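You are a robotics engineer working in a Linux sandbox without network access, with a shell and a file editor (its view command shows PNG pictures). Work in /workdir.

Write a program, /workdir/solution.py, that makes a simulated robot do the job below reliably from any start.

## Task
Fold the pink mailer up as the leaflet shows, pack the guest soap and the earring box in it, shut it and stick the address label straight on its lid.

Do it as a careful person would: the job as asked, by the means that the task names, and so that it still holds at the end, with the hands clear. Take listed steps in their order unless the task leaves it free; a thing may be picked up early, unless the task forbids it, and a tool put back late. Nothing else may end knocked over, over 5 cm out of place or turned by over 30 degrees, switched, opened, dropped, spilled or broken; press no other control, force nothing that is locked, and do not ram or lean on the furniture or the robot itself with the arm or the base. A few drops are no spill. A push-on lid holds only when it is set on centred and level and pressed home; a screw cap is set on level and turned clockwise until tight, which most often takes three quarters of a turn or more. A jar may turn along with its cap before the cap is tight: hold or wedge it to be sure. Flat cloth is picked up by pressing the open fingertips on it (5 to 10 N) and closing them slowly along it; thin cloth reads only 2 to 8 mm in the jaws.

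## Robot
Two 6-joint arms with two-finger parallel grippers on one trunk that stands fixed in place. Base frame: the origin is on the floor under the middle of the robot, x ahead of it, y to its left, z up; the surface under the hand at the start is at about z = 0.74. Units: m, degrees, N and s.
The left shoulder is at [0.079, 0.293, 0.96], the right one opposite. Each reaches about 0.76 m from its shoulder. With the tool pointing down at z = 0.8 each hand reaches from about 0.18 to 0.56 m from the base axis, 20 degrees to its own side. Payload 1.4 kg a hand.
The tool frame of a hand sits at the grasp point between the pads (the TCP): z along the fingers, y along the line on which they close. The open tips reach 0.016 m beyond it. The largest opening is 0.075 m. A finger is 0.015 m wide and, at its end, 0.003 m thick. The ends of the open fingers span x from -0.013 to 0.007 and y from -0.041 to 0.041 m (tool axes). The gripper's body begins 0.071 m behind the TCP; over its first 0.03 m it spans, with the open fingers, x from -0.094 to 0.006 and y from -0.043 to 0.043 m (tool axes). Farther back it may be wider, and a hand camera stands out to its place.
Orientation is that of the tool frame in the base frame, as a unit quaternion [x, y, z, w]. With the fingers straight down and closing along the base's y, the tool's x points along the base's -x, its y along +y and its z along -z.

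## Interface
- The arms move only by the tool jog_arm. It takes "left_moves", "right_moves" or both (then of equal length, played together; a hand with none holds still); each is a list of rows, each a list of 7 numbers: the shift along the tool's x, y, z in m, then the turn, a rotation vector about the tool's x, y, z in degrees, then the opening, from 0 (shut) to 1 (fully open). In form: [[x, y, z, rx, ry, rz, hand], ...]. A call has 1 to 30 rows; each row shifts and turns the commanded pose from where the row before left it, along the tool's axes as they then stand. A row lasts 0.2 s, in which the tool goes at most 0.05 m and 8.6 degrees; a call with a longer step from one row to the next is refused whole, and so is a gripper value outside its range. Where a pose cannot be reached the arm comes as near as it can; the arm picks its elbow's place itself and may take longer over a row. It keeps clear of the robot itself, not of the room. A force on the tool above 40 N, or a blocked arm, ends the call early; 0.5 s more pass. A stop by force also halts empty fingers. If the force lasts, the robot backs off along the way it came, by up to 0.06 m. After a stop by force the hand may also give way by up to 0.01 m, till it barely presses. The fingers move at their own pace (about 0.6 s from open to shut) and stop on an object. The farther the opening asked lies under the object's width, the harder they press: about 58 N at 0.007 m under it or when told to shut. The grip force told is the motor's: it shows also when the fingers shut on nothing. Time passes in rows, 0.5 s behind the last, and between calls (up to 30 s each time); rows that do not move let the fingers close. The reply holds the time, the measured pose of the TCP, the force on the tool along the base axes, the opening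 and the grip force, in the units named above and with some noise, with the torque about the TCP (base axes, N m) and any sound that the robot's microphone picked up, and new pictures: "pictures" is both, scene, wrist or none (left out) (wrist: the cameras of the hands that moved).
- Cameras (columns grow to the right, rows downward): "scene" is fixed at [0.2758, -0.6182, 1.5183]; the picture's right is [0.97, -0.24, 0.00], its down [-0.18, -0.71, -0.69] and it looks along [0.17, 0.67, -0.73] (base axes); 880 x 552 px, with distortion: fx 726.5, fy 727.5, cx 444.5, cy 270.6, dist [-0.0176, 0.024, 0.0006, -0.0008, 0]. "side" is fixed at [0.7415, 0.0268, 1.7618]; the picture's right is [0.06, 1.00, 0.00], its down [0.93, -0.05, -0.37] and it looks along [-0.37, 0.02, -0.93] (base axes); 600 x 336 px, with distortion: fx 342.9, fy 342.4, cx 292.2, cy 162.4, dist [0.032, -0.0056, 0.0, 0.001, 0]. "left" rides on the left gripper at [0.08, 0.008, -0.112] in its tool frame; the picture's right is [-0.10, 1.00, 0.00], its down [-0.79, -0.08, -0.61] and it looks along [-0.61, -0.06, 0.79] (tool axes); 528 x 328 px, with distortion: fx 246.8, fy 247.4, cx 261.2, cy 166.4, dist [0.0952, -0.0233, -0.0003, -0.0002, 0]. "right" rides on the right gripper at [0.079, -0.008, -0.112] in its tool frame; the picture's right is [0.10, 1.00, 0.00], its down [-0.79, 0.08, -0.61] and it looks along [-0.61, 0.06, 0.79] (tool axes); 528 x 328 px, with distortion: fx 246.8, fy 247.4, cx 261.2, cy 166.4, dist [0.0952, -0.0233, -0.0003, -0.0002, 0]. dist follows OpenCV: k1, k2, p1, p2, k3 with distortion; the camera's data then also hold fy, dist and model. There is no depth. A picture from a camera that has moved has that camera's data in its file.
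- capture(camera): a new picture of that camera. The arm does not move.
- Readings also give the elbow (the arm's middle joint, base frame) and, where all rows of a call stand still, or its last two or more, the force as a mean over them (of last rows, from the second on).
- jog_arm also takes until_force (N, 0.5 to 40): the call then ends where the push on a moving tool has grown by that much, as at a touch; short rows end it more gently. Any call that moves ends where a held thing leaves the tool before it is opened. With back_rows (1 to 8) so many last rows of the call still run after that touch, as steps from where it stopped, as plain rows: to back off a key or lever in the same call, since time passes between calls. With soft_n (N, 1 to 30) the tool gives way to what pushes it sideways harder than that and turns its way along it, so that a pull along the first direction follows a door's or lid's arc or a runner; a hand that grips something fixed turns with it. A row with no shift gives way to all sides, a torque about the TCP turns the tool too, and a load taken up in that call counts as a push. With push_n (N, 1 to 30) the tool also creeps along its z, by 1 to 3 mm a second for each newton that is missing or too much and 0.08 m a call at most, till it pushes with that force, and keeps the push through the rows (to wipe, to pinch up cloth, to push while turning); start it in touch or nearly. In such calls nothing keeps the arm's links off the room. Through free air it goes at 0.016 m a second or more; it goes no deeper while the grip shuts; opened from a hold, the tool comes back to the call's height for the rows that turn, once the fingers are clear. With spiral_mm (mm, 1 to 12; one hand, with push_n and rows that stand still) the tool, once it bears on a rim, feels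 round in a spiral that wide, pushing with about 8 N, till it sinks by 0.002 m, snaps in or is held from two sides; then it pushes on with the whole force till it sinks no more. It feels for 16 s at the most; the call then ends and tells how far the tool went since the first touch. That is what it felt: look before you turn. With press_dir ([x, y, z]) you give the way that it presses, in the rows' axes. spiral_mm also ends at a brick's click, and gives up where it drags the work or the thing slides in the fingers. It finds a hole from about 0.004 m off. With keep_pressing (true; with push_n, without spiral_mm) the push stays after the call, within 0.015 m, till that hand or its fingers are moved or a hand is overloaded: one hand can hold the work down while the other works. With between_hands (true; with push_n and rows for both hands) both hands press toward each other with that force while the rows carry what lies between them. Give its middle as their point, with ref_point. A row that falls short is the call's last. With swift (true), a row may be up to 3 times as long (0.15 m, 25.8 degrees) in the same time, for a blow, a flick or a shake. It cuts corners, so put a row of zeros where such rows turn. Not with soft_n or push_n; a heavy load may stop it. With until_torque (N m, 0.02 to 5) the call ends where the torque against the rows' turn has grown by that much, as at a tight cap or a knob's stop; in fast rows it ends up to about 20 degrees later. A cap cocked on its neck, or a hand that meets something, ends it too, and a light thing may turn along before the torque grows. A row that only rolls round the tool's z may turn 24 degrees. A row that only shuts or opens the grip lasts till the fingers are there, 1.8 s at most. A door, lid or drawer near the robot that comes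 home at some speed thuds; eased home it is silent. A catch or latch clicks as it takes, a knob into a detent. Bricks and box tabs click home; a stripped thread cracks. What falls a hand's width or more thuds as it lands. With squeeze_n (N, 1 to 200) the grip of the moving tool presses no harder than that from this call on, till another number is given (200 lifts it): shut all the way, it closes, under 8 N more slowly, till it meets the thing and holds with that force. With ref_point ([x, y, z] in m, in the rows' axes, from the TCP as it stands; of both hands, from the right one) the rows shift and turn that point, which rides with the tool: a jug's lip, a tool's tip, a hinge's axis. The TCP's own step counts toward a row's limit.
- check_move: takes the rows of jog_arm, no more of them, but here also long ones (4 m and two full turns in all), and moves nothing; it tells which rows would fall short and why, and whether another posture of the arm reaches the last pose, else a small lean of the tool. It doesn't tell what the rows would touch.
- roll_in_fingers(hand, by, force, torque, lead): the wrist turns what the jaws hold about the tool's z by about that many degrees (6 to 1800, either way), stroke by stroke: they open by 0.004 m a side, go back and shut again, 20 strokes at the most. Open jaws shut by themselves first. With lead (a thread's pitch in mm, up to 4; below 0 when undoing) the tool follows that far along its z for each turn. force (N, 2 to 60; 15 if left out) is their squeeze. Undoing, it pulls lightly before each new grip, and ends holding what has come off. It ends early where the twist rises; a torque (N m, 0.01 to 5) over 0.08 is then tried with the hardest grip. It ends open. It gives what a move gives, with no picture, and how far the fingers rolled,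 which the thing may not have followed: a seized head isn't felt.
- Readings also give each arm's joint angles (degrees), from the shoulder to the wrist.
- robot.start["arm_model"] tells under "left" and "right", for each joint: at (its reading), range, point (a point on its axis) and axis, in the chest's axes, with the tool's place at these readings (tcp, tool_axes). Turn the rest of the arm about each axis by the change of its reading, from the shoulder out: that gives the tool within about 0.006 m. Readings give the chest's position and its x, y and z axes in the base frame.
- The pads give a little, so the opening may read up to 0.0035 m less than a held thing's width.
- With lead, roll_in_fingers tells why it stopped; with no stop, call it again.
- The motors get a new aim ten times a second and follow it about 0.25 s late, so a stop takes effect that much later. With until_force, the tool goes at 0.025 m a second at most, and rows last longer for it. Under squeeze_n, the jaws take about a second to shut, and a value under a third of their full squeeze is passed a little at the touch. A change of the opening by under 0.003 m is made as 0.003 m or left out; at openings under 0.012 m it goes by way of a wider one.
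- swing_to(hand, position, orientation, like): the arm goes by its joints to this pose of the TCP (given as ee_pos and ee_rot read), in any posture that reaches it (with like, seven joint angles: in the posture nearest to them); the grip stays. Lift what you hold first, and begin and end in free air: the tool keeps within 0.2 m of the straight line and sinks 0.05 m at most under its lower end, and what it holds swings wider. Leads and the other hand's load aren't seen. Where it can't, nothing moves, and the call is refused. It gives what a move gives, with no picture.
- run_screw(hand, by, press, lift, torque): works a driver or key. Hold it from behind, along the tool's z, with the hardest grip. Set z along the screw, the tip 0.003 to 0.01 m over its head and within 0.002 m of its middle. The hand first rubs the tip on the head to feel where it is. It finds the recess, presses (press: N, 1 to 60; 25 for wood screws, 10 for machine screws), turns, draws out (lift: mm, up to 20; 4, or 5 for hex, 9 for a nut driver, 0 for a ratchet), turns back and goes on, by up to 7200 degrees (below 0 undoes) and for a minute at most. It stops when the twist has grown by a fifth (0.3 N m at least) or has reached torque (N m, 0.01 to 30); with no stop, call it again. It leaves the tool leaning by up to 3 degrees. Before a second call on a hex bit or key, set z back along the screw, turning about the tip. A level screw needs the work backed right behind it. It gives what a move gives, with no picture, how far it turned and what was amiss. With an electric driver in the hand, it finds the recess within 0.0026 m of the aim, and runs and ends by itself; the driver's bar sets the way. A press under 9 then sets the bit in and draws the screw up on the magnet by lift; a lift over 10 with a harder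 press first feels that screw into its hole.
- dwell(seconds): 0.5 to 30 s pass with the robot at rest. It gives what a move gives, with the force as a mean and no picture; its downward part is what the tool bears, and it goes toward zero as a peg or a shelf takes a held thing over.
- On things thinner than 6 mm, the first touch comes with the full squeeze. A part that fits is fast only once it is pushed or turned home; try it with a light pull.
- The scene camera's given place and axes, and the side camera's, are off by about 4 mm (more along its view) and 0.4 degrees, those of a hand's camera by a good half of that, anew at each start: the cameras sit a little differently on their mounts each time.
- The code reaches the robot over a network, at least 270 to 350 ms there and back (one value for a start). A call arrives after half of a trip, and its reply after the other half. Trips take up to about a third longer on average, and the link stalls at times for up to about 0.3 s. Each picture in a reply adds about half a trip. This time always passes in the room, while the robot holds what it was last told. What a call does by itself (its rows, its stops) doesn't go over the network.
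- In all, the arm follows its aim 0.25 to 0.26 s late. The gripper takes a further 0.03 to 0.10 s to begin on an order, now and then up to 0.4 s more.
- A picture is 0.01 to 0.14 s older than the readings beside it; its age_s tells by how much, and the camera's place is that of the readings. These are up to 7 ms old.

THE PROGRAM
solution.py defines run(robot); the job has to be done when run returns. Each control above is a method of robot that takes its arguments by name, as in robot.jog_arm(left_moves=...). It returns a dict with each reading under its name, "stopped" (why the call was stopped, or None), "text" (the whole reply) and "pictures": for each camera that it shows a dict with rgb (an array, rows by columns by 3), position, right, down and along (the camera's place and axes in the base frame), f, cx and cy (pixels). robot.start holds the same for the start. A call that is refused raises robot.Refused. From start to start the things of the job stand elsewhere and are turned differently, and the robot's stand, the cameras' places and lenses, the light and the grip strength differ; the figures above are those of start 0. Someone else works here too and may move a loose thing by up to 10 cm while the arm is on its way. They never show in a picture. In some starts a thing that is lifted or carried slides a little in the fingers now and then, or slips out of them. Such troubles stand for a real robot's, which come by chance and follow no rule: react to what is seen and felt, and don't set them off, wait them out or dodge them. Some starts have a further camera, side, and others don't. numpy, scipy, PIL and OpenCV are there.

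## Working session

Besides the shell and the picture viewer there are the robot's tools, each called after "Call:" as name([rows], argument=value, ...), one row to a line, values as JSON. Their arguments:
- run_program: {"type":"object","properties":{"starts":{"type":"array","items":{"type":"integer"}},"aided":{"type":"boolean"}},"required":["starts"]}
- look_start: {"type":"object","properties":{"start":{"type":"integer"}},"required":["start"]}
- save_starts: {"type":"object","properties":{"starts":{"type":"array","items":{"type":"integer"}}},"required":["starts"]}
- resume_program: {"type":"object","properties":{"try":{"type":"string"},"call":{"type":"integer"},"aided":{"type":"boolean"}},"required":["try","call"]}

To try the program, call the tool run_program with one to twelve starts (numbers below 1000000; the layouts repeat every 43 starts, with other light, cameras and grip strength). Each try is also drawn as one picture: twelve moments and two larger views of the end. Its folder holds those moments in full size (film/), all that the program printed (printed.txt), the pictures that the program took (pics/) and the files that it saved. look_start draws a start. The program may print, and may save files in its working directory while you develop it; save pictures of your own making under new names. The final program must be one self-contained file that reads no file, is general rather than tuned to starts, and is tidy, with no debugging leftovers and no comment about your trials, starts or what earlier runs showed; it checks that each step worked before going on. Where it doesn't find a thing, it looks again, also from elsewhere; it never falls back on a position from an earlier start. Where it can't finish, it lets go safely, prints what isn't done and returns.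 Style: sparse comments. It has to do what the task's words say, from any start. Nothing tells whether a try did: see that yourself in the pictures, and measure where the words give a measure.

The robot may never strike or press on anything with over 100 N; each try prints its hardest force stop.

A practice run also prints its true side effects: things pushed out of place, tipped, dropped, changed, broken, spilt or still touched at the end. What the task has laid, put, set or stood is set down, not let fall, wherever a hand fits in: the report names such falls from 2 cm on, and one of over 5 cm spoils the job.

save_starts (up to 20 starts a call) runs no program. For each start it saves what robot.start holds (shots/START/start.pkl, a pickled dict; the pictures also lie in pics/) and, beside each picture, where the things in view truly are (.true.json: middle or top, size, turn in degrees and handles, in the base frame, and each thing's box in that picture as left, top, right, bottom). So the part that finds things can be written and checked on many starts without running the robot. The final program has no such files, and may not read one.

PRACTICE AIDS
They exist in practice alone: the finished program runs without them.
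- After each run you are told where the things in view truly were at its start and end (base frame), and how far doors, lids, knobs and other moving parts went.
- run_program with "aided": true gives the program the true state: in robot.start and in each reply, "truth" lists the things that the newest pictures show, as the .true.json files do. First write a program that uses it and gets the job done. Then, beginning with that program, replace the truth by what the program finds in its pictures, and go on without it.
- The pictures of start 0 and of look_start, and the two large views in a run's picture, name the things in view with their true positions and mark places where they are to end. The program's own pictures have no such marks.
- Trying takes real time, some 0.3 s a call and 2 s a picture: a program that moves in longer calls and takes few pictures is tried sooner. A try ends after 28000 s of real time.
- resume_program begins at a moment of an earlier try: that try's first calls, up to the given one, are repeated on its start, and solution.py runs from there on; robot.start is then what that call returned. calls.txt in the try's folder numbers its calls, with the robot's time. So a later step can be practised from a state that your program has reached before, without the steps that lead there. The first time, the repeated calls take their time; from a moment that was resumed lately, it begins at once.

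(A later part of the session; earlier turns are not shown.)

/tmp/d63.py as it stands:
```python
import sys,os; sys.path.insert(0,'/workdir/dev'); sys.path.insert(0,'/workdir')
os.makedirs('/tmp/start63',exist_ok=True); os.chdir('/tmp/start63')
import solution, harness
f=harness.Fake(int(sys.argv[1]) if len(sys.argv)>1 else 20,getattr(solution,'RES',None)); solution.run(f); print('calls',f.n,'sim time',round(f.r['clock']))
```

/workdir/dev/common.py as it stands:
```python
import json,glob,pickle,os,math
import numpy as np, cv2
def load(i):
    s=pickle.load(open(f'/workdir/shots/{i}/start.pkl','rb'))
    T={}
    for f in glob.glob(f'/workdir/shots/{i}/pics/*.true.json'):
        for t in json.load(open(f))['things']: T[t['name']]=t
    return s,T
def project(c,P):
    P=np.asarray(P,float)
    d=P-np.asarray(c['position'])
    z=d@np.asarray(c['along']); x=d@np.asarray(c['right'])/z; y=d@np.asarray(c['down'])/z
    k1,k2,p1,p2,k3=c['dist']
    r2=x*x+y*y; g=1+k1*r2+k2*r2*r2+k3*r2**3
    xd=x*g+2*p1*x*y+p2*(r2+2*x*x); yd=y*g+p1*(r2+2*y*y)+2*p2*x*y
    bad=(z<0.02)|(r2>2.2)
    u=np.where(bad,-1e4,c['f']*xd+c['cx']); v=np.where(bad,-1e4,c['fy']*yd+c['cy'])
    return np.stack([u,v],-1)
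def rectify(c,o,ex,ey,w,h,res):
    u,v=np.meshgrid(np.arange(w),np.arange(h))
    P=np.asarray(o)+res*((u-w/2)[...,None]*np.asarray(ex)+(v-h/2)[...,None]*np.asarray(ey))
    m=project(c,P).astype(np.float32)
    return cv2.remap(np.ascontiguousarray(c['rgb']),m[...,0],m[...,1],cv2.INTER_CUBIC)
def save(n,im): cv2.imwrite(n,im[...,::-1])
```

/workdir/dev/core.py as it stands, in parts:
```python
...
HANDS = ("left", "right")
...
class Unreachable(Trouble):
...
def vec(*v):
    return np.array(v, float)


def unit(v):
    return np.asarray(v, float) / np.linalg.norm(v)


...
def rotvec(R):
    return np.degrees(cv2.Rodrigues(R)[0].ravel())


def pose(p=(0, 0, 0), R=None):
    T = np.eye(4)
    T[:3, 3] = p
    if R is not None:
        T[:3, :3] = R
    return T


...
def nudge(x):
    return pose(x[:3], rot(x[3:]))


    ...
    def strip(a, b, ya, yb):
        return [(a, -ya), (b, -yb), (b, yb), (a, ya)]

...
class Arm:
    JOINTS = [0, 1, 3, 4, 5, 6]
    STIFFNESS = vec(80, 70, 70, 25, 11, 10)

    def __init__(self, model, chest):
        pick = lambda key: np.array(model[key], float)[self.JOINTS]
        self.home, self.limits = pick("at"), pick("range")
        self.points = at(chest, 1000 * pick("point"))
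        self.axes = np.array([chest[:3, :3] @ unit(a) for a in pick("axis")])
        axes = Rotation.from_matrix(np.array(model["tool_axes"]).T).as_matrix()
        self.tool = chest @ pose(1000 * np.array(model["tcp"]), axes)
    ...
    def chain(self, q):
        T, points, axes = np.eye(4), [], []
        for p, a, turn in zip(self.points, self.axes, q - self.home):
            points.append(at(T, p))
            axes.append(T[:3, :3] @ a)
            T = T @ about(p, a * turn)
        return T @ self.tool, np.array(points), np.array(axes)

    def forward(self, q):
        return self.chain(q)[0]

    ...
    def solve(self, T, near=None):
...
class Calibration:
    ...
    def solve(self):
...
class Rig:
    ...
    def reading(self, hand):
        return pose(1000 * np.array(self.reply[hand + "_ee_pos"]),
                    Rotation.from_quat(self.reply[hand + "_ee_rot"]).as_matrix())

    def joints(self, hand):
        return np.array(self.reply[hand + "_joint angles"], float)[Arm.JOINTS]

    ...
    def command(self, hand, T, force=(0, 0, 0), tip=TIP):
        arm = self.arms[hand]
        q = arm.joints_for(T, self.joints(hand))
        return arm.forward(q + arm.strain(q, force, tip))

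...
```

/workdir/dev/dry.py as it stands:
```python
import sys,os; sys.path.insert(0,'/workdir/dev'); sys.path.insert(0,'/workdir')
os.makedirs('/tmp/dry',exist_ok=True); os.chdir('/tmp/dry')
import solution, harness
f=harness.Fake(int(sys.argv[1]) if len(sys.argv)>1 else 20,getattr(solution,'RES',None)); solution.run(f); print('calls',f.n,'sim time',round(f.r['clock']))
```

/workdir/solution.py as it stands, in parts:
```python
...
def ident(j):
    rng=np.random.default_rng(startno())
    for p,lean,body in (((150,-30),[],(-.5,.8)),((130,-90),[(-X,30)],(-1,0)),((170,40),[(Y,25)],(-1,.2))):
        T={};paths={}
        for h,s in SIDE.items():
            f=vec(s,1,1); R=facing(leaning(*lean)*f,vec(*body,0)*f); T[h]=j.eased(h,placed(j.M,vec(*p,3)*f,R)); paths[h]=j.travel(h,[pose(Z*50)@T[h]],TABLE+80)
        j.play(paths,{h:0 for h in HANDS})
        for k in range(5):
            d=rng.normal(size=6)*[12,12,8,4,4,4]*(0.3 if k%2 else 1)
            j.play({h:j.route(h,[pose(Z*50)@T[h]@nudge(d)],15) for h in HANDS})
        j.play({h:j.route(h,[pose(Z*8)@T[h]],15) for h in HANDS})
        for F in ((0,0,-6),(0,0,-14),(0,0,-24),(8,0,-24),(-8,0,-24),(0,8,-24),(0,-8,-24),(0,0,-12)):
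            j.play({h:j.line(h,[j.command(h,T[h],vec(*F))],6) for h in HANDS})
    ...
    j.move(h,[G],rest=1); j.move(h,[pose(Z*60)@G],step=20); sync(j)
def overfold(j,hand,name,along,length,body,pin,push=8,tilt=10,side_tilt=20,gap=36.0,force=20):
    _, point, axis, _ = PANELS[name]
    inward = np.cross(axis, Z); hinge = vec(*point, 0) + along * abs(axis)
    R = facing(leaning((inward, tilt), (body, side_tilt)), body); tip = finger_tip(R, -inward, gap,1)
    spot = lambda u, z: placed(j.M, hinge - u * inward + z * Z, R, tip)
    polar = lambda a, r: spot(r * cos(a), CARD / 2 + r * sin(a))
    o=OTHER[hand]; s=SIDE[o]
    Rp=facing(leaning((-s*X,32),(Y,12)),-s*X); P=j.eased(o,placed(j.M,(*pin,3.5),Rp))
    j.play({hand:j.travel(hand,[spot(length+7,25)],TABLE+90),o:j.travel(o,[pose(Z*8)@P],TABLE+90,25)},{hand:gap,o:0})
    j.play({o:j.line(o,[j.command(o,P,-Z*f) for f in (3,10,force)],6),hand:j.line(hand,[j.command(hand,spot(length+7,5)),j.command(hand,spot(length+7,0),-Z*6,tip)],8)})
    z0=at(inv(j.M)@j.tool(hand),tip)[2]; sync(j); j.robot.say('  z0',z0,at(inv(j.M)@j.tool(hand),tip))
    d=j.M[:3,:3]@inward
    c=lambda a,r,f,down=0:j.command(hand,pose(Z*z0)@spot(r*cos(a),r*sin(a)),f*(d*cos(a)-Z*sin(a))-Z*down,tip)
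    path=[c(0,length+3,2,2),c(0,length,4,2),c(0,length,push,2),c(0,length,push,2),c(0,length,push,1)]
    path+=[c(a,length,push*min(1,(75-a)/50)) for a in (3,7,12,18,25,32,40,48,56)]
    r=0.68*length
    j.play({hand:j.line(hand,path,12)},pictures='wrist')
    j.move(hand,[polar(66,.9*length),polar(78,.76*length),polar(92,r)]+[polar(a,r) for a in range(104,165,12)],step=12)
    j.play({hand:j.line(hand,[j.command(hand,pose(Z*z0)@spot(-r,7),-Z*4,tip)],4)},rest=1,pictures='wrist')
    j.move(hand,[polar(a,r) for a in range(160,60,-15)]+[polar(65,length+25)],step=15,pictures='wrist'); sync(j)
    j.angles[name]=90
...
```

```bash
cd /workdir && tail -n +13 runs/019_start63/log.txt | cut -c1-170 | head -34; tail -n +14 runs/019_start20/log.txt | cut -c1-170; python3 - <<'E'
import pickle
L=pickle.load(open('/workdir/runs/019_start63/log.pkl','rb'))
for e in L[12:15]: print(e['text'][:900]); print(e['kw']['left_moves'])
E
```

```text
  cal [-0.7  0.8 -0.7  2.4 -0.1 -1.9] [-1.  -3.   1.2 -0.1  0.1  0.2] [ 0.3 -1.1  1.4 -2.5 -1.6 -1.8] [-0.7  1.3 -0.1 -0.3  0.1  0. ] [ 4.1  3.1  5.2  2.  10.3  8.3  4.9 
5 17s ident:14 l[-153.   -32.3   57. ] F[0 0 2] w0.0 r[151.8 -28.4  54.9] F[ 2 -4  2] w0.0 M(4,1,-1) 
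6 19s ident:17 l[-176.1  -22.2   67.3] F[-1 -5  1] w0.0 r[131.6 -47.7  66.8] F[ 3 -5  2] w0.0 M(4,1,-1) 
7 20s ident:17 l[-157.1  -38.1   49.7] F[ 1  5 -1] w0.0 r[152.6 -39.3  48.3] F[-3  5 -2] w0.0 M(4,1,-1) 
8 21s ident:17 l[-124.4  -35.5   55. ] F[-2 -5  1] w0.0 r[165.5  -9.4  54.9] F[ 3 -7  1] w0.0 M(4,1,-1) 
9 23s ident:17 l[-151.8  -33.8   48.8] F[ 3  5 -1] w0.0 r[154.4 -33.   47.7] F[-2  5 -2] w0.0 M(4,1,-1) 
10 24s ident:17 l[-162.   -25.1   56.8] F[-2 -5  1] w0.0 r[139.8 -37.6  56.9] F[ 3 -5  0] w0.0 M(4,1,-1) 
11 26s ident:18 l[-149.9  -32.    13.1] F[-1  0  2] w0.0 r[151.5 -30.3  13.7] F[ 0 -2  2] w0.0 M(4,1,-1) 
12 28s ident:20 l[-153.8  -36.6   -0.9] F[ 0  0 17] w0.0 r[153.4 -36.2   0.7] F[-1  1 27] w0.0 M(4,1,-1) 
13 30s ident:20 l[-153.1  -37.6   -0.6] F[ 2  2 14] w0.0 r[152.5 -34.4   2.8] F[-2  3 15] w0.4 M(4,1,-1) LT=1 RT=1 STOP row 5 (right hand): the force on the tool passed i
14 32s ident:20 l[-153.6  -38.    -0.7] F[ 2  1 17] w0.4 r[152.8 -34.3   3. ] F[-2  1 13] w0.4 M(4,0,-1)  STOP row 6 (left hand): the force on the tool passed its limit a
15 34s ident:20 l[-154.3  -37.3   -0.8] F[ 3  4 18] w0.4 r[153.1 -33.8   3.2] F[-2  1 14] w0.4 M(4,0,-1) LT=1 STOP row 6 (left hand): the force on the tool passed its lim
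16 36s ident:20 l[-153.6  -38.3   -0.7] F[ 1  1 17] w0.4 r[152.  -35.4   3.3] F[ 0 -1 14] w0.4 M(4,0,-1) LT=1 STOP row 7 (left hand): the force on the tool passed its lim
17 38s ident:20 l[-154.9  -37.7   -0.6] F[ 0  0 18] w0.4 r[150.8 -35.4   3.2] F[-2  1 13] w0.4 M(4,0,-1) LT=1 RT=1 STOP row 7 (left hand): the force on the tool passed it
18 40s ident:20 l[-152.2  -38.4   -0.7] F[ 1  2 17] w0.4 r[153.4 -34.4   3.2] F[ 1 -1 13] w0.4 M(4,0,-1) LT=1 STOP row 7 (left hand): the force on the tool passed its lim
19 42s ident:20 l[-153.8  -38.    -0.9] F[ 0  1 17] w0.4 r[153.  -34.3   3.1] F[-2  4 12] w0.4 M(4,0,-1) LT=1 STOP row 6 (left hand): the force on the tool passed its lim
20 45s ident:14 l[-136.5  -99.3   47. ] F[1 1 1] w0.0 r[ 136.2 -101.2   46.9] F[0 0 2] w0.0 M(4,0,-1) LT=1
21 47s ident:17 l[-148.5  -96.6   48.9] F[ 1  3 -1] w0.0 r[146.9 -92.7  51.6] F[ 0 -4  0] w0.0 M(4,0,-1) LT=1
22 48s ident:17 l[-127.5  -96.3   47.2] F[-2 -3  1] w0.0 r[127.5 -99.   48.9] F[ 1 -4  2] w0.0 M(4,0,-1) LT=1
23 49s ident:17 l[-144.4 -100.5   34.6] F[ 1 -1  2] w0.0 r[146.5 -89.   33.4] F[0 1 1] w0.0 M(4,0,-1) LT=1
24 51s ident:17 l[-130.3  -95.6   44.1] F[-1  0 -4] w0.0 r[131.3 -91.6  42.5] F[ 0  0 -3] w0.0 M(4,0,-1) LT=1
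25 52s ident:17 l[-128.8  -88.8   41.3] F[-1 -3  0] w0.0 r[ 131.4 -100.9   38.8] F[-1  5 -2] w0.0 M(4,0,-1) LT=1
26 53s ident:18 l[-135.8 -100.1    4.5] F[0 0 2] w0.0 r[137.5 -99.    3.5] F[ 1 -4  2] w0.0 M(4,0,-1) LT=1
27 55s ident:20 l[-131.9  -97.4    3.4] F[-5 -2 22] w0.0 r[134.4 -98.9   2.4] F[ 3 -4 15] w0.0 M(4,0,-1) LT=1 STOP row 5 (left hand): the force on the tool passed its lim
28 57s ident:20 l[-131.8  -97.4    3.5] F[-4 -2 22] w0.0 r[134.4 -98.9   2.5] F[ 3 -3 14] w0.0 M(4,1,-1) LT=1 STOP row 5 (left hand): the force on the tool passed its lim
29 59s ident:20 l[-131.8  -97.5    3.4] F[-4  0 23] w0.0 r[134.6 -99.1   2.3] F[ 2  0 15] w0.0 M(4,1,-1) LT=1 STOP row 5 (left hand): the force on the tool passed its lim
30 60s ident:20 l[-132.   -97.     3.6] F[-4 -2 20] w0.0 r[134.7 -98.7   2.5] F[ 2  0 15] w0.0 M(4,1,-1) LT=1 STOP row 5 (left hand): the force on the tool passed its lim
31 63s ident:20 l[-131.8  -97.6    3.5] F[-5 -2 24] w0.0 r[134.5 -99.5   2.2] F[ 3  0 17] w0.0 M(4,1,-1) LT=1 STOP row 8 (left hand): the force on the tool passed its lim
32 65s ident:20 l[-132.2  -97.     3.9] F[-3  0 15] w0.0 r[134.2 -99.6   2.2] F[ 3  1 17] w0.0 M(4,1,-1) LT=1 STOP row 5 (right hand): the force on the tool passed its li
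33 67s ident:20 l[-131.2  -97.6    3.4] F[-5 -1 23] w0.0 r[134.6 -99.2   2.4] F[ 2  1 11] w0.0 M(4,1,-1) LT=1 STOP row 6 (left hand): the force on the tool passed its lim
34 68s ident:20 l[-131.5  -97.4    3.4] F[-5 -2 23] w0.0 r[134.5 -99.2   2.2] F[ 3 -1 17] w0.0 M(4,1,-1) LT=1 STOP row 5 (left hand): the force on the tool passed its lim
35 71s ident:14 l[-171.2   34.    46.9] F[0 0 2] w0.0 r[170.8  33.1  45.7] F[0 1 1] w0.0 M(4,1,-1) LT=1
36 72s ident:17 l[-173.4   31.4   31.8] F[-1  0  1] w0.0 r[173.6  47.7  36.8] F[ 2 -5  0] w0.0 M(4,1,-1) LT=1
37 74s ident:17 l[-169.1   51.7   50.5] F[-2 -3  1] w0.0 r[165.8  22.2  33.6] F[-2  5 -2] w0.0 M(4,1,-1) LT=1
5 18s drag:27 l[-1.9 19.2 14.4] F[-2 -2  2] w75.0 r[262.3 -38.2 160.2] F[ 0 -5 -1] w75.0 M(8,3,-1) 
6 21s drag:29 l[-5.3 14.9 -1.3] F[ 1  2 24] w75.0 M(8,3,-1) 
7 24s drag:31 l[ 16.2 -10.6   2.4] F[-5  6 24] w73.9 M(20,-17,-3) 
8 25s drag:32 l[ 36.2 -27.6   5.4] F[-4 -4  1] w75.0 M(27,-27,-3) 
9 26s drag:32 l[ 38.8 -26.1  58.7] F[ 0  1 -2] w75.0 M(27,-27,-3) 
10 31s overfold:41 l[-130.7   77.8   30.7] F[0 0 2] w35.9 r[82.  77.7 13.8] F[1 0 2] w0.0 M(8,3,-1) 
11 35s overfold:42 l[-133.4   71.4    3.5] F[-2 -2 12] w35.9 r[ 81.2 100.8   5.8] F[ 5 -5 13] w0.0 M(8,4,-1)  STOP row 13 (right hand): the force on the tool passed its l
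  z0 0.07753305511300468 [-151.1   68.5    0.1]
12 39s overfold:49 l[-92.4  68.4  30.3] F[ 0  1 -3] w35.9 M(21,-5,5) LBE=1
13 42s overfold:50 l[-42.9  72.   10.5] F[-3 -4  1] w35.9 M(21,-5,5) LBE=1
14 44s overfold:51 l[-43.4  69.8   3.9] F[-2 -2 27] w35.9 M(21,-5,5) LBE=1
15 47s overfold:52 l[-104.6   80.1   63.8] F[ 1  0 -3] w35.9 M(21,-5,5) LBE=1
16 51s overfold:41 l[ -39.9 -106.    24.3] F[-1 -1  2] w35.9 r[ 39.1 106.2   6.8] F[ 5 -7 18] w0.0 M(8,3,-1) 
17 54s overfold:42 l[ -40.1 -105.4    1.5] F[-1 -4  9] w35.9 r[ 39.3 105.7   6.8] F[ 2 -1 14] w0.0 M(8,4,-1)  STOP row 8 (right hand): the force on the tool passed its li
  z0 -2.0905150441163016 [ -42.1 -124.    -2.1]
18 58s overfold:49 l[-37.6 -60.5  45.4] F[ 1 -1 -3] w35.9 M(7,6,-1) 
19 61s overfold:50 l[-35.3   2.4  13.3] F[-3 -3  2] w35.9 M(7,6,-1) LBE=1
20 63s overfold:51 l[-38.6   0.5   4.7] F[-3 -4 27] w35.9 M(7,6,-1) LBE=1
21 67s overfold:52 l[-27.8 -68.1  79.7] F[ 2  2 -1] w35.9 M(7,6,-1) LBE=1
22 69s fold_ear:101 l[-137.3  -97.7   27.4] F[0 0 2] w35.9 M(8,3,-1) 
23 72s fold_ear:102 l[-71.1 -49.1  29.2] F[-2 -2  1] w35.9 M(8,3,-1) LBE=1
24 74s fold_ear:103 l[-70.5 -49.8  29.2] F[1 2 0] w4.0 M(8,3,-1) LBE=1
25 76s fold_ear:104 l[-70.5 -47.2  28.7] F[-4 -3  2] w35.9 M(8,3,-1) LBE=1
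26 79s fold_ear:105 l[-115.1  -35.3   82.9] F[ 0 -1 -3] w35.9 M(8,3,-1) 
wall 466
clock: 27.8
left_ee_pos: [0.3906, 0.1918, 0.7563]
left_ee_rot: [0.223, 0.975, -0.004, 0.009]
left_contact_force: [0.2, 0.5, 17.0]
left_moment: [0.01, 0.03, -0.06]
left_width: 0.0
left_grasp_force: 39.1
left_joint angles: [18.8, 41.1, 0.0, 102.5, 35.4, 89.6, -7.0]
left_elbow: [0.243, 0.2379, 1.159]
right_ee_pos: [0.4115, -0.1149, 0.7566]
right_ee_rot: [-0.299, 0.953, -0.024, -0.03]
right_contact_force: [0.5, 1.3, 26.6]
right_moment: [0.17, -0.27, -0.04]
right_width: 0.0
right_grasp_force: 40.3
right_joint angles: [29.2, 54.6, 0.0, 77.6, 51.8, 92.0, -5.6]
right_elbow: [0.265, -0.185, 1.1132]
left joints allow a turn about the tool's z of: [110.0, -130.0]
right joints allow a turn about the tool's z of: [130.0, -110.0]
chest position: [-0.0004, 0.0, 0.96]
chest axes: [[1.0, 0.0, 0.0005], [0.0, 1.0, 0.0], [-0.0005, 0.0, 1.0]]
[[0.0023182139725536786, -0.0004114225402108786, 0.004822042325802841, 0.09845203898422192, 0.437744347498074, 5.6125279880926244e-05, 0.0], [0.002281302802036862, -0.0004031232792463584, 0.004840312579588272, 0.09845203898422195, 0.437744347498074, 5.612527988375504e-05, 0.0], [0.0022442531866268497, -0.0003947928429138301, 0.004858286011184419, 0.09845203898386558, 0.43774434749648883, 5.612527988212284e-05, 0.0], [0.0022070673983214987, -0.0003864317420611201, 0.004875961518404779, 0.09845203898386558, 0.4377443474964889, 5.612527988192397e-05, 0.0], [0.0, 0.0, 0.0, 0.0, 0.0, 0.0, 0.0]]
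clock: 29.6
left_ee_pos: [0.3898, 0.1909, 0.7565]
left_ee_rot: [0.225, 0.974, -0.004, 0.006]
left_contact_force: [2.1, -2.0, 13.7]
left_moment: [0.0, 0.03, 0.04]
left_width: 0.0
left_grasp_force: 39.4
left_joint angles: [19.0, 41.3, 0.0, 102.2, 35.8, 89.6, -7.0]
left_elbow: [0.2431, 0.2371, 1.1579]
right_ee_pos: [0.4131, -0.1139, 0.7586]
right_ee_rot: [-0.299, 0.954, -0.023, -0.027]
right_contact_force: [2.6, 1.9, 14.6]
right_moment: [0.07, -0.09, -0.02]
right_width: 0.0004
right_grasp_force: 1.9
right_joint angles: [29.2, 54.3, 0.0, 77.4, 51.8, 92.0, -5.6]
right_elbow: [0.265, -0.1851, 1.114]
left joints allow a turn about the tool's z of: [110.0, -130.0]
right joints allow a turn about the tool's z of: [130.0, -110.0]
chest position: [-0.0003, 0.0, 0.96]
chest axes: [[1.0, 0.0, 0.0003], [0.0, 1.0, 0.0], [-0.0003, 0.0, 1.0]]
stops so far: 1, the hardest at 48 N
stopped in row 5 (right h
[[0.0030502205921919766, -0.0005281501503289974, 0.003742190637184194, 0.13111253072606321, 0.5833683311939506, -0.002166748405897899, 0.0], [0.0030119749820538572, -0.0005194353370857243, 0.003774251269513343, 0.13111253072633053, 0.5833683311951402, -0.0021667484059010524, 0.0], [0.002973404699148006, -0.0005106490802178883, 0.003805900815748032, 0.1311125307263306, 0.5833683311951401, -0.002166748405901846, 0.0], [0.0029345139439305116, -0.0005017923365833781, 0.0038371358291278738, 0.13111253072633047, 0.5833683311951401, -0.0021667484059030265, 0.0], [0.0, 0.0, 0.0, 0.0, 0.0, 0.0, 0.0]]
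clock: 31.6
left_ee_pos: [0.3893, 0.1913, 0.7564]
left_ee_rot: [0.225, 0.974, -0.002, 0.006]
left_contact_force: [1.5, -1.7, 16.9]
left_moment: [-0.03, -0.03, 0.02]
left_width: 0.0004
left_grasp_force: 2.7
left_joint angles: [19.1, 41.2, 0.0, 102.4, 35.7, 89.9, -6.9]
left_elbow: [0.2428, 0.2372, 1.1589]
right_ee_pos: [0.4132, -0.1143, 0.7588]
right_ee_rot: [-0.299, 0.954, -0.023, -0.024]
right_contact_force: [1.3, 2.2, 12.7]
right_moment: [0.04, -0.1, -0.05]
right_width: 0.0004
right_grasp_force: 2.0
right_joint angles: [29.2, 54.0, 0.0, 77.8, 51.4, 92.0, -5.6]
right_elbow: [0.264, -0.1859, 1.115]
left joints allow a turn about the tool's z of: [110.0, -130.0]
right joints allow a turn about the tool's z of: [130.0, -110.0]
chest position: [-0.0003, 0.0, 0.96]
chest axes: [[1.0, 0.0, 0.0003], [0.0, 1.0, 0.0], [-0.0003, 0.0, 1.0]]
stops so far: 2, the hardest at 50 N
stopped in row 6 (lef
[[0.0032672861845038027, -0.0006066556107103907, 0.004504274323078676, 0.10039859385517022, 0.593133718170742, -0.05365672298128369, 0.0], [0.0032210405993585026, -0.0005956942694506892, 0.004538912095825367, 0.10039859385517022, 0.5931337181707421, -0.05365672298128237, 0.0], [0.003174428750199411, -0.0005847161505678855, 0.004573050005431242, 0.10039859385517017, 0.5931337181707422, -0.05365672298128207, 0.0], [0.003127455816218685, -0.0005737224738762734, 0.004606684258723476, 0.10039859385517035, 0.5931337181707419, -0.053656722981285966, 0.0], [0.0030801270167298755, -0.0005627144609184143, 0.004639811118492503, 0.10039859385517025, 0.5931337181707422, -0.053656722981281955, 0.0], [0.003032447610587667, -0.0005516933348299062, 0.004672426903906398, 0.10039859385516996, 0.5931337181707425, -0.05365672298128033, 0.0], [0.002984422895604041, -0.0005406603202034717, 0.004704527990920497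, 0.10039859385517023, 0.5931337181707419, -0.05365672298128531, 0.0], [0.002936058207959263, -0.0005296166429529876, 0.004736110812680067, 0.10039859385517028, 0.5931337181707422, -0.0536567229812818, 0.0], [0.0028873589216090066, -0.0005185635301765501, 0.004767171859916289, 0.10039859385517029, 0.5931337181707421, -0.05365672298128301, 0.0], [0.0, 0.0, 0.0, 0.0, 0.0, 0.0, 0.0], [0.0, 0.0, 0.0, 0.0, 0.0, 0.0, 0.0], [0.0, 0.0, 0.0, 0.0, 0.0, 0.0, 0.0], [0.0, 0.0, 0.0, 0.0, 0.0, 0.0, 0.0]]
```

```bash
cd /workdir && cat > dev/stiff.py <<'E'
import sys; sys.path.insert(0,'/workdir/dev')
from harness import *
D=[]
for run in sorted(glob.glob('/workdir/runs/01[89]*')):
    L=pickle.load(open(run+'/log.pkl','rb')); S=pickle.load(open(run+'/states.pkl','rb'))
    last={}
    for e in L[1:]:
        if e['stopped'] or 'push_n' in e['kw'] or any('reach' in k for k in e): break
        st=pickle.loads(S[e['n']])
        for h in HANDS:
            arm=st['arms'][h]; q=np.array(e[h+'_joint angles'])[Arm.JOINTS]; T,P,ax=arm.chain(q)
            rd=pose(1000*np.array(e[h+'_ee_pos']),Rotation.from_quat(e[h+'_ee_rot']).as_matrix())
            F=np.array(e[h+'_contact_force']); Mo=np.array(e[h+'_moment']); tau=np.cross(ax,T[:3,3]-P)/1000@F+ax@Mo
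            J=np.c_[np.radians(np.cross(ax,T[:3,3]-P)),ax].T
            dq=np.linalg.solve(J,np.r_[rd[:3,3]-st['aim'][h][:3,3],rotvec(rd[:3,:3]@st['aim'][h][:3,:3].T)])
            mv=q-last.get(h,q); last[h]=q
            D.append((int(run[-2:].strip('t')),e['n'],h=='left',*dq,*tau,*mv,np.linalg.norm(F)))
D=np.array(D); np.set_printoptions(precision=2); np.save('/tmp/D.npy',D); print(len(D))
for j in range(6):
    x=np.radians(D[:,3+j]); y=D[:,9+j]; A=np.c_[x,x*0+1]; k=np.linalg.lstsq(A,y,rcond=None)[0]; fr=D[:,-1]<9
    print(j,'k',k,'inv',round(y@y/(x@y),1),'resid',np.std(y-A@k).round(2),'tau sd',y.std().round(2),'free dq',D[fr,3+j].mean().round(2),D[fr,3+j].std().round(2),'tau',y[fr].mean().round(2),y[fr].std().round(2))
for r in D[D[:,-1]>9]: print(r[:3],r[3:9],r[9:15],r[9:15]/np.radians(r[3:9]))
for r in D[(D[:,0]==63)&(D[:,1]>5)&(D[:,2]==1)]: print(r[1],r[15:21],r[3:9],r[9:15])
E
python3 dev/stiff.py
```

```text
188
0 k [112.81  -0.08] inv 331.9 resid 0.56 tau sd 0.7 free dq 0.02 0.16 tau -0.07 0.29
1 k [224.23  -0.07] inv 376.9 resid 1.75 tau sd 2.64 free dq -0.1 0.33 tau -0.17 0.55
2 k [71.64 -0.26] inv 547.4 resid 1.56 tau sd 1.66 free dq -0.04 0.43 tau -0.01 1.02
3 k [0.03 0.15] inv 783.2 resid 0.77 tau sd 0.77 free dq 0.3 0.7 tau 0.13 0.77
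4 k [8.86 0.03] inv 18.8 resid 0.17 tau sd 0.24 free dq 0.18 0.61 tau 0.06 0.14
5 k [4.36 0.01] inv 10.8 resid 0.08 tau sd 0.1 free dq 0.11 0.77 tau 0.02 0.09
[0. 6. 1.] [-0.1  -2.68  0.7   0.26 -0.86 -0.24] [  0.51 -11.51  -5.26   0.9   -0.37  -0.02] [-277.12  246.12 -428.85  199.54   24.56    5.2 ]
[0. 7. 1.] [ 0.97 -2.46  0.14 -2.73 -6.6   4.96] [  4.24 -12.67  -7.12  -0.39  -1.44   0.54] [  250.83   295.26 -2915.76     8.25    12.52     6.19]
[ 0. 10.  0.] [ 0.17 -0.79 -0.25  2.18  1.41  0.67] [ 0.35 -3.73 -1.39  0.23  0.53  0.19] [115.96 270.39 318.92   6.1   21.56  16.55]
[18.  6.  1.] [-0.21 -1.8  -1.22  1.73 -0.   -0.37] [ -0.72 -12.53  -5.91   1.06   0.09   0.02] [  197.82   399.17   276.89    35.09 -1648.04    -2.43]
[18.  7.  1.] [ 0.93 -1.98 -0.87  0.06 -5.57  1.39] [  5.21 -13.76  -6.75   0.74  -1.27   0.37] [321.09 399.21 442.88 667.84  13.07  15.3 ]
[20.  6.  1.] [-0.07 -1.38 -1.23  1.79  0.11 -0.56] [ -0.3  -11.25  -5.67   0.32   0.03  -0.1 ] [233.76 467.11 263.2   10.13  12.82  10.01]
[20.  7.  1.] [-0.91 -1.92 -0.4   0.42  6.56 -2.45] [ -3.65 -10.62  -5.11   0.68   1.06  -0.29] [229.77 316.53 737.76  93.6    9.27   6.87]
[38.  6.  1.] [-0.13 -1.33 -2.04  1.61  0.02 -0.4 ] [ -1.13 -12.81  -6.61  -0.12  -0.14   0.  ] [ 491.12  551.96  185.21   -4.15 -380.38   -0.05]
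[38.  7.  1.] [ 0.65 -1.08 -0.64 -7.68 -4.41 -0.94] [ 3.73 -9.78 -6.84 -1.99 -1.12 -0.05] [327.55 518.9  613.3   14.83  14.54   2.74]
[61. 12.  1.] [ 0.15 -1.37 -0.47  2.03  0.42  0.32] [-0.6  -8.59 -4.32  1.02  0.37 -0.  ] [-227.78  358.2   524.54   28.89   50.33   -0.39]
[61. 12.  0.] [-0.25 -0.91 -0.21  1.27 -0.37 -0.37] [ 0.04 -4.17 -1.77  0.82 -0.13  0.03] [ -8.99 263.39 480.73  37.18  20.32  -4.49]
[63. 12.  1.] [-0.33 -1.16 -0.16  0.92 -0.27 -0.51] [-0.13 -5.54 -2.6   0.7   0.16 -0.08] [ 22.14 273.82 954.94  43.36 -33.6    8.94]
[63. 12.  0.] [ 0.07 -1.3  -1.11  1.92  0.61  0.47] [  0.32 -10.55  -4.99   1.04   0.1    0.05] [285.11 464.61 257.53  31.02   9.67   6.35]
6.0 [-3.3  2.4 -5.7  6.8  0.4 -5.9] [-0.05 -0.58  0.43 -0.82 -0.61  0.69] [ 0.17  0.23  1.4   1.13 -0.14  0.14]
7.0 [ 2.  -0.6  5.2 -5.6 -3.1  3. ] [-0.08  0.19  0.07  0.89  0.45 -0.99] [-0.42 -0.46 -1.51 -1.07  0.22 -0.09]
8.0 [ 4.8  3.5 -7.2  4.5  2.   8. ] [ 0.01 -0.51  0.62 -1.11 -0.67 -0.88] [ 0.13  0.37  1.59  1.23 -0.09  0.  ]
9.0 [-3.7 -4.1  7.9 -6.7  0.1 -3.8] [ 0.11  0.22 -0.13  0.89  0.36  0.81] [ 0.33 -0.42 -1.76 -1.3  -0.15  0.06]
10.0 [-3.8  3.3 -6.8  7.3 -4.8 -6.7] [ 0.12 -0.58  0.81 -1.75  0.97  1.  ] [-0.07  0.35  1.54  1.19  0.11  0.02]
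11.0 [  3.8   1.3   8.5 -13.7   4.1   5.5] [-0.14 -0.12 -0.29  0.97 -0.72 -0.79] [-0.38 -0.47 -0.21  0.11  0.14 -0.08]
12.0 [-0.2  1.7  1.1 -1.9  0.3  0.2] [-0.33 -1.16 -0.16  0.92 -0.27 -0.51] [-0.13 -5.54 -2.6   0.7   0.16 -0.08]
```

```bash
cd /workdir && cat > dev/fric.py <<'E'
import sys; sys.path.insert(0,'/workdir/dev')
from harness import *
np.set_printoptions(precision=2)
def series(run):
    L=pickle.load(open(run+'/log.pkl','rb'))
    class R: start=L[0]
    rig=Rig(R); out={}
    for h in HANDS:
        rig.reply=L[0]; arm=rig.arms[h]; T=rig.reading(h); q=arm.solve(T,rig.joints(h)); path=[q]; ends=[]
        for e in L[1:]:
            if e['stopped'] or 'push_n' in e['kw'] or any('reach' in k for k in e): break
            for row in e['kw'].get(h+'_moves',[]):
                T=T@nudge(np.array(row[:6])*[1000,1000,1000,1,1,1]); q=arm.solve(T,q); path.append(q)
            rig.reply=e
            if h+'_moves' in e['kw']: ends.append((len(path)-1,arm.solve(rig.reading(h),rig.joints(h)),np.array(e[h+'_contact_force']),e['n'],rig.joints(h)))
        out[h]=(arm,np.array(path),ends)
    return out
def play(path,phi):
    x=path[0].copy(); o=[]
    for c in path: x=np.clip(x,c-phi,c+phi); o.append(x)
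    return np.array(o)
if __name__=='__main__':
  for run in sorted(glob.glob('/workdir/runs/'+sys.argv[1]+'*')):
    for h,(arm,path,ends) in series(run).items():
        E=[e for e in ends if np.linalg.norm(e[2])<8]; idx=[e[0] for e in E]; Q=np.array([e[1] for e in E]); res=[]
        for phi in np.arange(0,2,0.05):
            r=Q-play(path,phi)[idx]; res.append(np.r_[r.std(0),r.mean(0)])
        res=np.array(res); b=res[:,:6].argmin(0)
        print(run[-7:],h[0],len(E),'phi',b*0.05,'sd',res[b,range(6)],'bias',res[b,range(6,12)],'kin',np.mean([e[1]-e[4] for e in E],0))
E
python3 dev/fric.py 019
```

```text
_start0 l 8 phi [0.   0.2  0.05 0.55 0.4  0.55] sd [0.09 0.2  0.24 0.17 0.42 0.21] bias [-0.04 -0.13  0.17 -0.12 -0.18  0.05] kin [-0.02 -0.06  0.13 -0.04  0.02 -0.01]
_start0 r 5 phi [0.05 0.05 0.   0.7  0.65 0.85] sd [0.07 0.04 0.21 0.22 0.08 0.39] bias [ 0.11 -0.02 -0.1  -0.29  0.05 -0.25] kin [ 0.09  0.06 -0.   -0.04  0.03  0.01]
start18 l 8 phi [0.15 0.2  0.   0.65 0.3  0.5 ] sd [0.06 0.3  0.31 0.34 0.52 0.48] bias [-0.01 -0.11 -0.02 -0.19 -0.1   0.38] kin [ 0.    0.01  0.07 -0.08  0.03  0.02]
start18 r 6 phi [0.05 0.1  0.1  0.75 0.75 0.9 ] sd [0.1  0.23 0.2  0.41 0.08 0.24] bias [ 0.01 -0.03  0.22 -0.3  -0.12 -0.36] kin [ 0.03  0.01  0.05 -0.08 -0.01 -0.04]
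start20 l 8 phi [0.1  0.05 0.6  1.2  0.65 0.7 ] sd [0.11 0.23 0.49 0.35 0.16 0.21] bias [-0.   -0.27  0.31 -0.46 -0.1   0.08] kin [-0.03 -0.04  0.05 -0.03  0.    0.  ]
start20 r 6 phi [0.05 0.2  0.35 0.75 0.6  1.  ] sd [0.09 0.21 0.3  0.62 0.09 0.24] bias [ 0.13 -0.01 -0.01  0.27  0.13 -0.05] kin [ 0.02  0.01 -0.02  0.02  0.02  0.  ]
start38 l 8 phi [0.1  0.   0.3  0.85 0.8  0.45] sd [0.12 0.39 0.67 0.82 0.15 0.41] bias [-0.01  0.07 -0.15 -0.46 -0.14  0.2 ] kin [-0.03 -0.05  0.06 -0.01 -0.01  0.01]
start38 r 6 phi [0.05 0.2  0.   0.55 0.8  0.8 ] sd [0.18 0.23 0.2  0.43 0.14 0.2 ] bias [-0.02  0.13  0.02 -0.01 -0.14 -0.13] kin [ 0.02  0.06 -0.08  0.03 -0.02  0.  ]
start61 l 11 phi [0.15 0.3  0.2  0.7  0.75 0.75] sd [0.18 0.27 0.25 0.39 0.27 0.36] bias [-0.03 -0.03  0.19 -0.07 -0.23 -0.  ] kin [-0.01 -0.02  0.05  0.01  0.    0.03]
start61 r 11 phi [0.15 0.3  0.1  0.75 0.9  0.8 ] sd [0.23 0.16 0.19 0.52 0.31 0.39] bias [-0.08  0.03  0.11 -0.08 -0.05  0.02] kin [ 0.02  0.03 -0.04  0.03 -0.02 -0.  ]
start63 l 11 phi [0.05 0.3  0.2  0.95 0.65 0.8 ] sd [0.06 0.2  0.31 0.35 0.15 0.1 ] bias [-0.02 -0.12  0.21 -0.25 -0.04 -0.05] kin [ 0.01 -0.03  0.03 -0.02  0.05  0.02]
start63 r 11 phi [0.05 0.25 0.3  0.9  0.7  0.75] sd [0.08 0.28 0.42 0.3  0.23 0.15] bias [-0.02  0.02  0.06 -0.26 -0.16  0.04] kin [ 0.02  0.02 -0.05  0.04 -0.02  0.01]
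```

```bash
cd /workdir && cat > /tmp/f2.py <<'E'
import sys; sys.path.insert(0,'/workdir/dev')
from fric import *
from scipy.optimize import least_squares
S=[(run,h,*v) for run in sorted(glob.glob('/workdir/runs/01[89]*')) for h,v in series(run).items()]
def res(x,show=False):
    R=[]
    for run,h,arm,path,ends in S:
        P=play(path,np.abs(x[:6]))+x[6:12]
        for i,q,F,n,_ in ends:
            if np.linalg.norm(F)>8 or at(arm.forward(q),TIP)[2]<748: continue
            A=arm.forward(q); B=arm.forward(P[i]); d=at(A,TIP)-at(B,TIP); r=unit((at(A,TIP)-arm.points[0])*[1,1,0]); d=np.array([d@r,d@np.cross(Z,r),d[2]])
            R.append(np.r_[d,rotvec(A[:3,:3]@B[:3,:3].T)])
            if show and run[-2:] in('63',) and h=='left': print(n,R[-1],q-P[i],F)
    return np.array(R)
print('none',res(np.zeros(12)).std(0),res(np.zeros(12)).mean(0))
x=least_squares(lambda x:res(x).ravel(),np.r_[.07,.2,.15,.8,.7,.8,np.zeros(6)],diff_step=None,loss='soft_l1',max_nfev=15).x
print(x); r=res(x,True); print(len(r),r.std(0),abs(r).max(0))
E
python3 /tmp/f2.py
```

```text
none [2.3  1.84 1.83 0.71 0.56 0.71] [-1.41  0.09  0.09 -0.02  0.17 -0.  ]
[ 0.04  0.22 -0.02  0.51  0.61  0.7   0.01 -0.03  0.07 -0.09 -0.04  0.01]
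1 [ 1.99 -1.12  0.75  0.05 -0.46 -0.17] [ 0.27 -0.   -0.22 -0.2   0.2   0.1 ] [-0.6 -0.2  1.9]
2 [ 0.54 -0.43 -0.55 -0.07 -0.16  0.19] [ 0.05 -0.02  0.18 -0.39 -0.02  0.25] [ 0.4 -0.6  1.7]
3 [ 0.69 -0.03  0.26  0.02  0.01 -0.43] [ 0.08  0.29 -0.44  0.36 -0.04 -0.4 ] [ 3.8 -0.6  0. ]
4 [-1.38 -0.1   0.27  0.13  0.54 -0.09] [-0.01 -0.07 -0.29  0.89 -0.16 -0.03] [-0.8  0.8  1.7]
5 [-0.41  0.76  0.41  0.21  0.07 -0.19] [-0.04 -0.01 -0.16  0.32  0.08 -0.3 ] [ 0.5 -0.3  2. ]
1 [ 0.93  0.76  1.09  0.08 -0.13  0.01] [-0.06  0.07 -0.36  0.19  0.12 -0.06] [ 0.  -0.4  2.1]
2 [-0.17 -0.12 -1.22  0.06  0.04  0.04] [ 0.04  0.08  0.16 -0.21  0.06  0.09] [-2.5  0.   1.1]
3 [ 0.88  0.41  0.13 -0.17 -0.19 -0.03] [-0.09  0.05 -0.05 -0.15 -0.15 -0.12] [ 3.9 -0.7 -0.1]
4 [-1.44  0.01  0.51  0.03  0.45 -0.06] [-0.05 -0.2  -0.19  0.81 -0.19 -0.02] [1.5 0.  1.7]
5 [-1.93 -0.15  2.22 -0.09  0.04 -0.19] [-0.   -0.6   0.43  0.18 -0.11 -0.18] [ 0.2 -0.2  1.7]
6 [-0.36  0.75  0.67 -0.03 -0.19  0.07] [-0.1  -0.32  0.33 -0.2   0.03 -0.03] [-4.7  0.5  1.1]
7 [-2.22  0.12  0.31  0.02  0.5  -0.27] [-0.05 -0.    0.01  0.49 -0.13 -0.31] [ 4.6 -0.2 -0.6]
8 [-0.44 -0.21 -0.49 -0.11 -0.21 -0.24] [ 0.05 -0.26  0.53 -0.5  -0.02 -0.19] [-4.9  1.7  1. ]
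9 [-1.05 -0.27  0.66  0.15  0.3   0.04] [ 0.06  0.03 -0.17  0.47  0.05  0.1 ] [ 4.8 -2.7 -1.1]
10 [ 1.3   0.66 -1.28  0.19 -0.81  0.22] [ 0.06 -0.33  0.72 -1.14  0.38  0.29] [-4.7  1.6  1. ]
11 [-0.57  0.48  0.52  0.04  0.35  0.  ] [-0.11  0.13 -0.32  0.54 -0.08 -0.1 ] [0.4 1.1 1.6]
149 [1.57 1.06 0.98 0.28 0.31 0.26] [7.97 3.21 3.49 1.92 1.22 1.07]
```

```bash
cd /workdir
python3 - <<'E'
s=open('dev/core.py').read()
s=s.replace("vec(80, 70, 70, 25, 11, 10)","vec(270, 400, 300, 17, 14, 9)")
open('dev/core.py','w').write(s)
s=open('solution.py').read()
s=s.replace("push=8,","push=5.5,").replace("force=20","force=16").replace("(0,0,-6),(0,0,-14),(0,0,-24),(8,0,-24),(-8,0,-24),(0,8,-24),(0,-8,-24),(0,0,-12)","(0,0,-5),(0,0,-12),(0,0,-20),(5,0,-20),(-5,0,-20),(0,5,-20),(0,-5,-20),(0,0,-8)")
s=s.replace("for k in range(5):","for k in range(1):").replace("for p,lean,body in (((150,-30),[],(-.5,.8)),((130,-90),[(-X,30)],(-1,0)),((170,40),[(Y,25)],(-1,.2))):","for p,lean,body in (((185,-90),[],(-.5,.8)),((165,-100),[(-X,30)],(-1,0)),((175,80),[(Y,25)],(-1,.2))):").replace("vec(*p,3)*f","vec(*p,0)*f")
s=s.replace("-Z*4,tip)],4)","-Z*3,tip)],4)").replace("-Z*6,tip)],8)","-Z*5,tip)],8)")
open('solution.py','w').write(s)
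E
for s in 20 18 38 4; do echo == $s; python3 dev/dry.py $s 2>&1 | tail -3; done;  python3 /tmp/d63.py 20
```

```text
== 20
call 20 clearance (28, 'body', 'body', 2)
call 21 clearance (32, 'finger', 'body', 0)
calls 26 sim time 73
== 18
call 20 clearance (27, 'body', 'body', 2)
call 21 clearance (32, 'finger', 'body', 0)
calls 26 sim time 72
== 38
call 20 clearance (27, 'body', 'body', 3)
call 21 clearance (33, 'body', 'body', 0)
calls 26 sim time 73
== 4
call 20 clearance (31, 'body', 'body', 2)
call 21 clearance (36, 'finger', 'body', 0)
calls 26 sim time 73
calls 37 sim time 72
```

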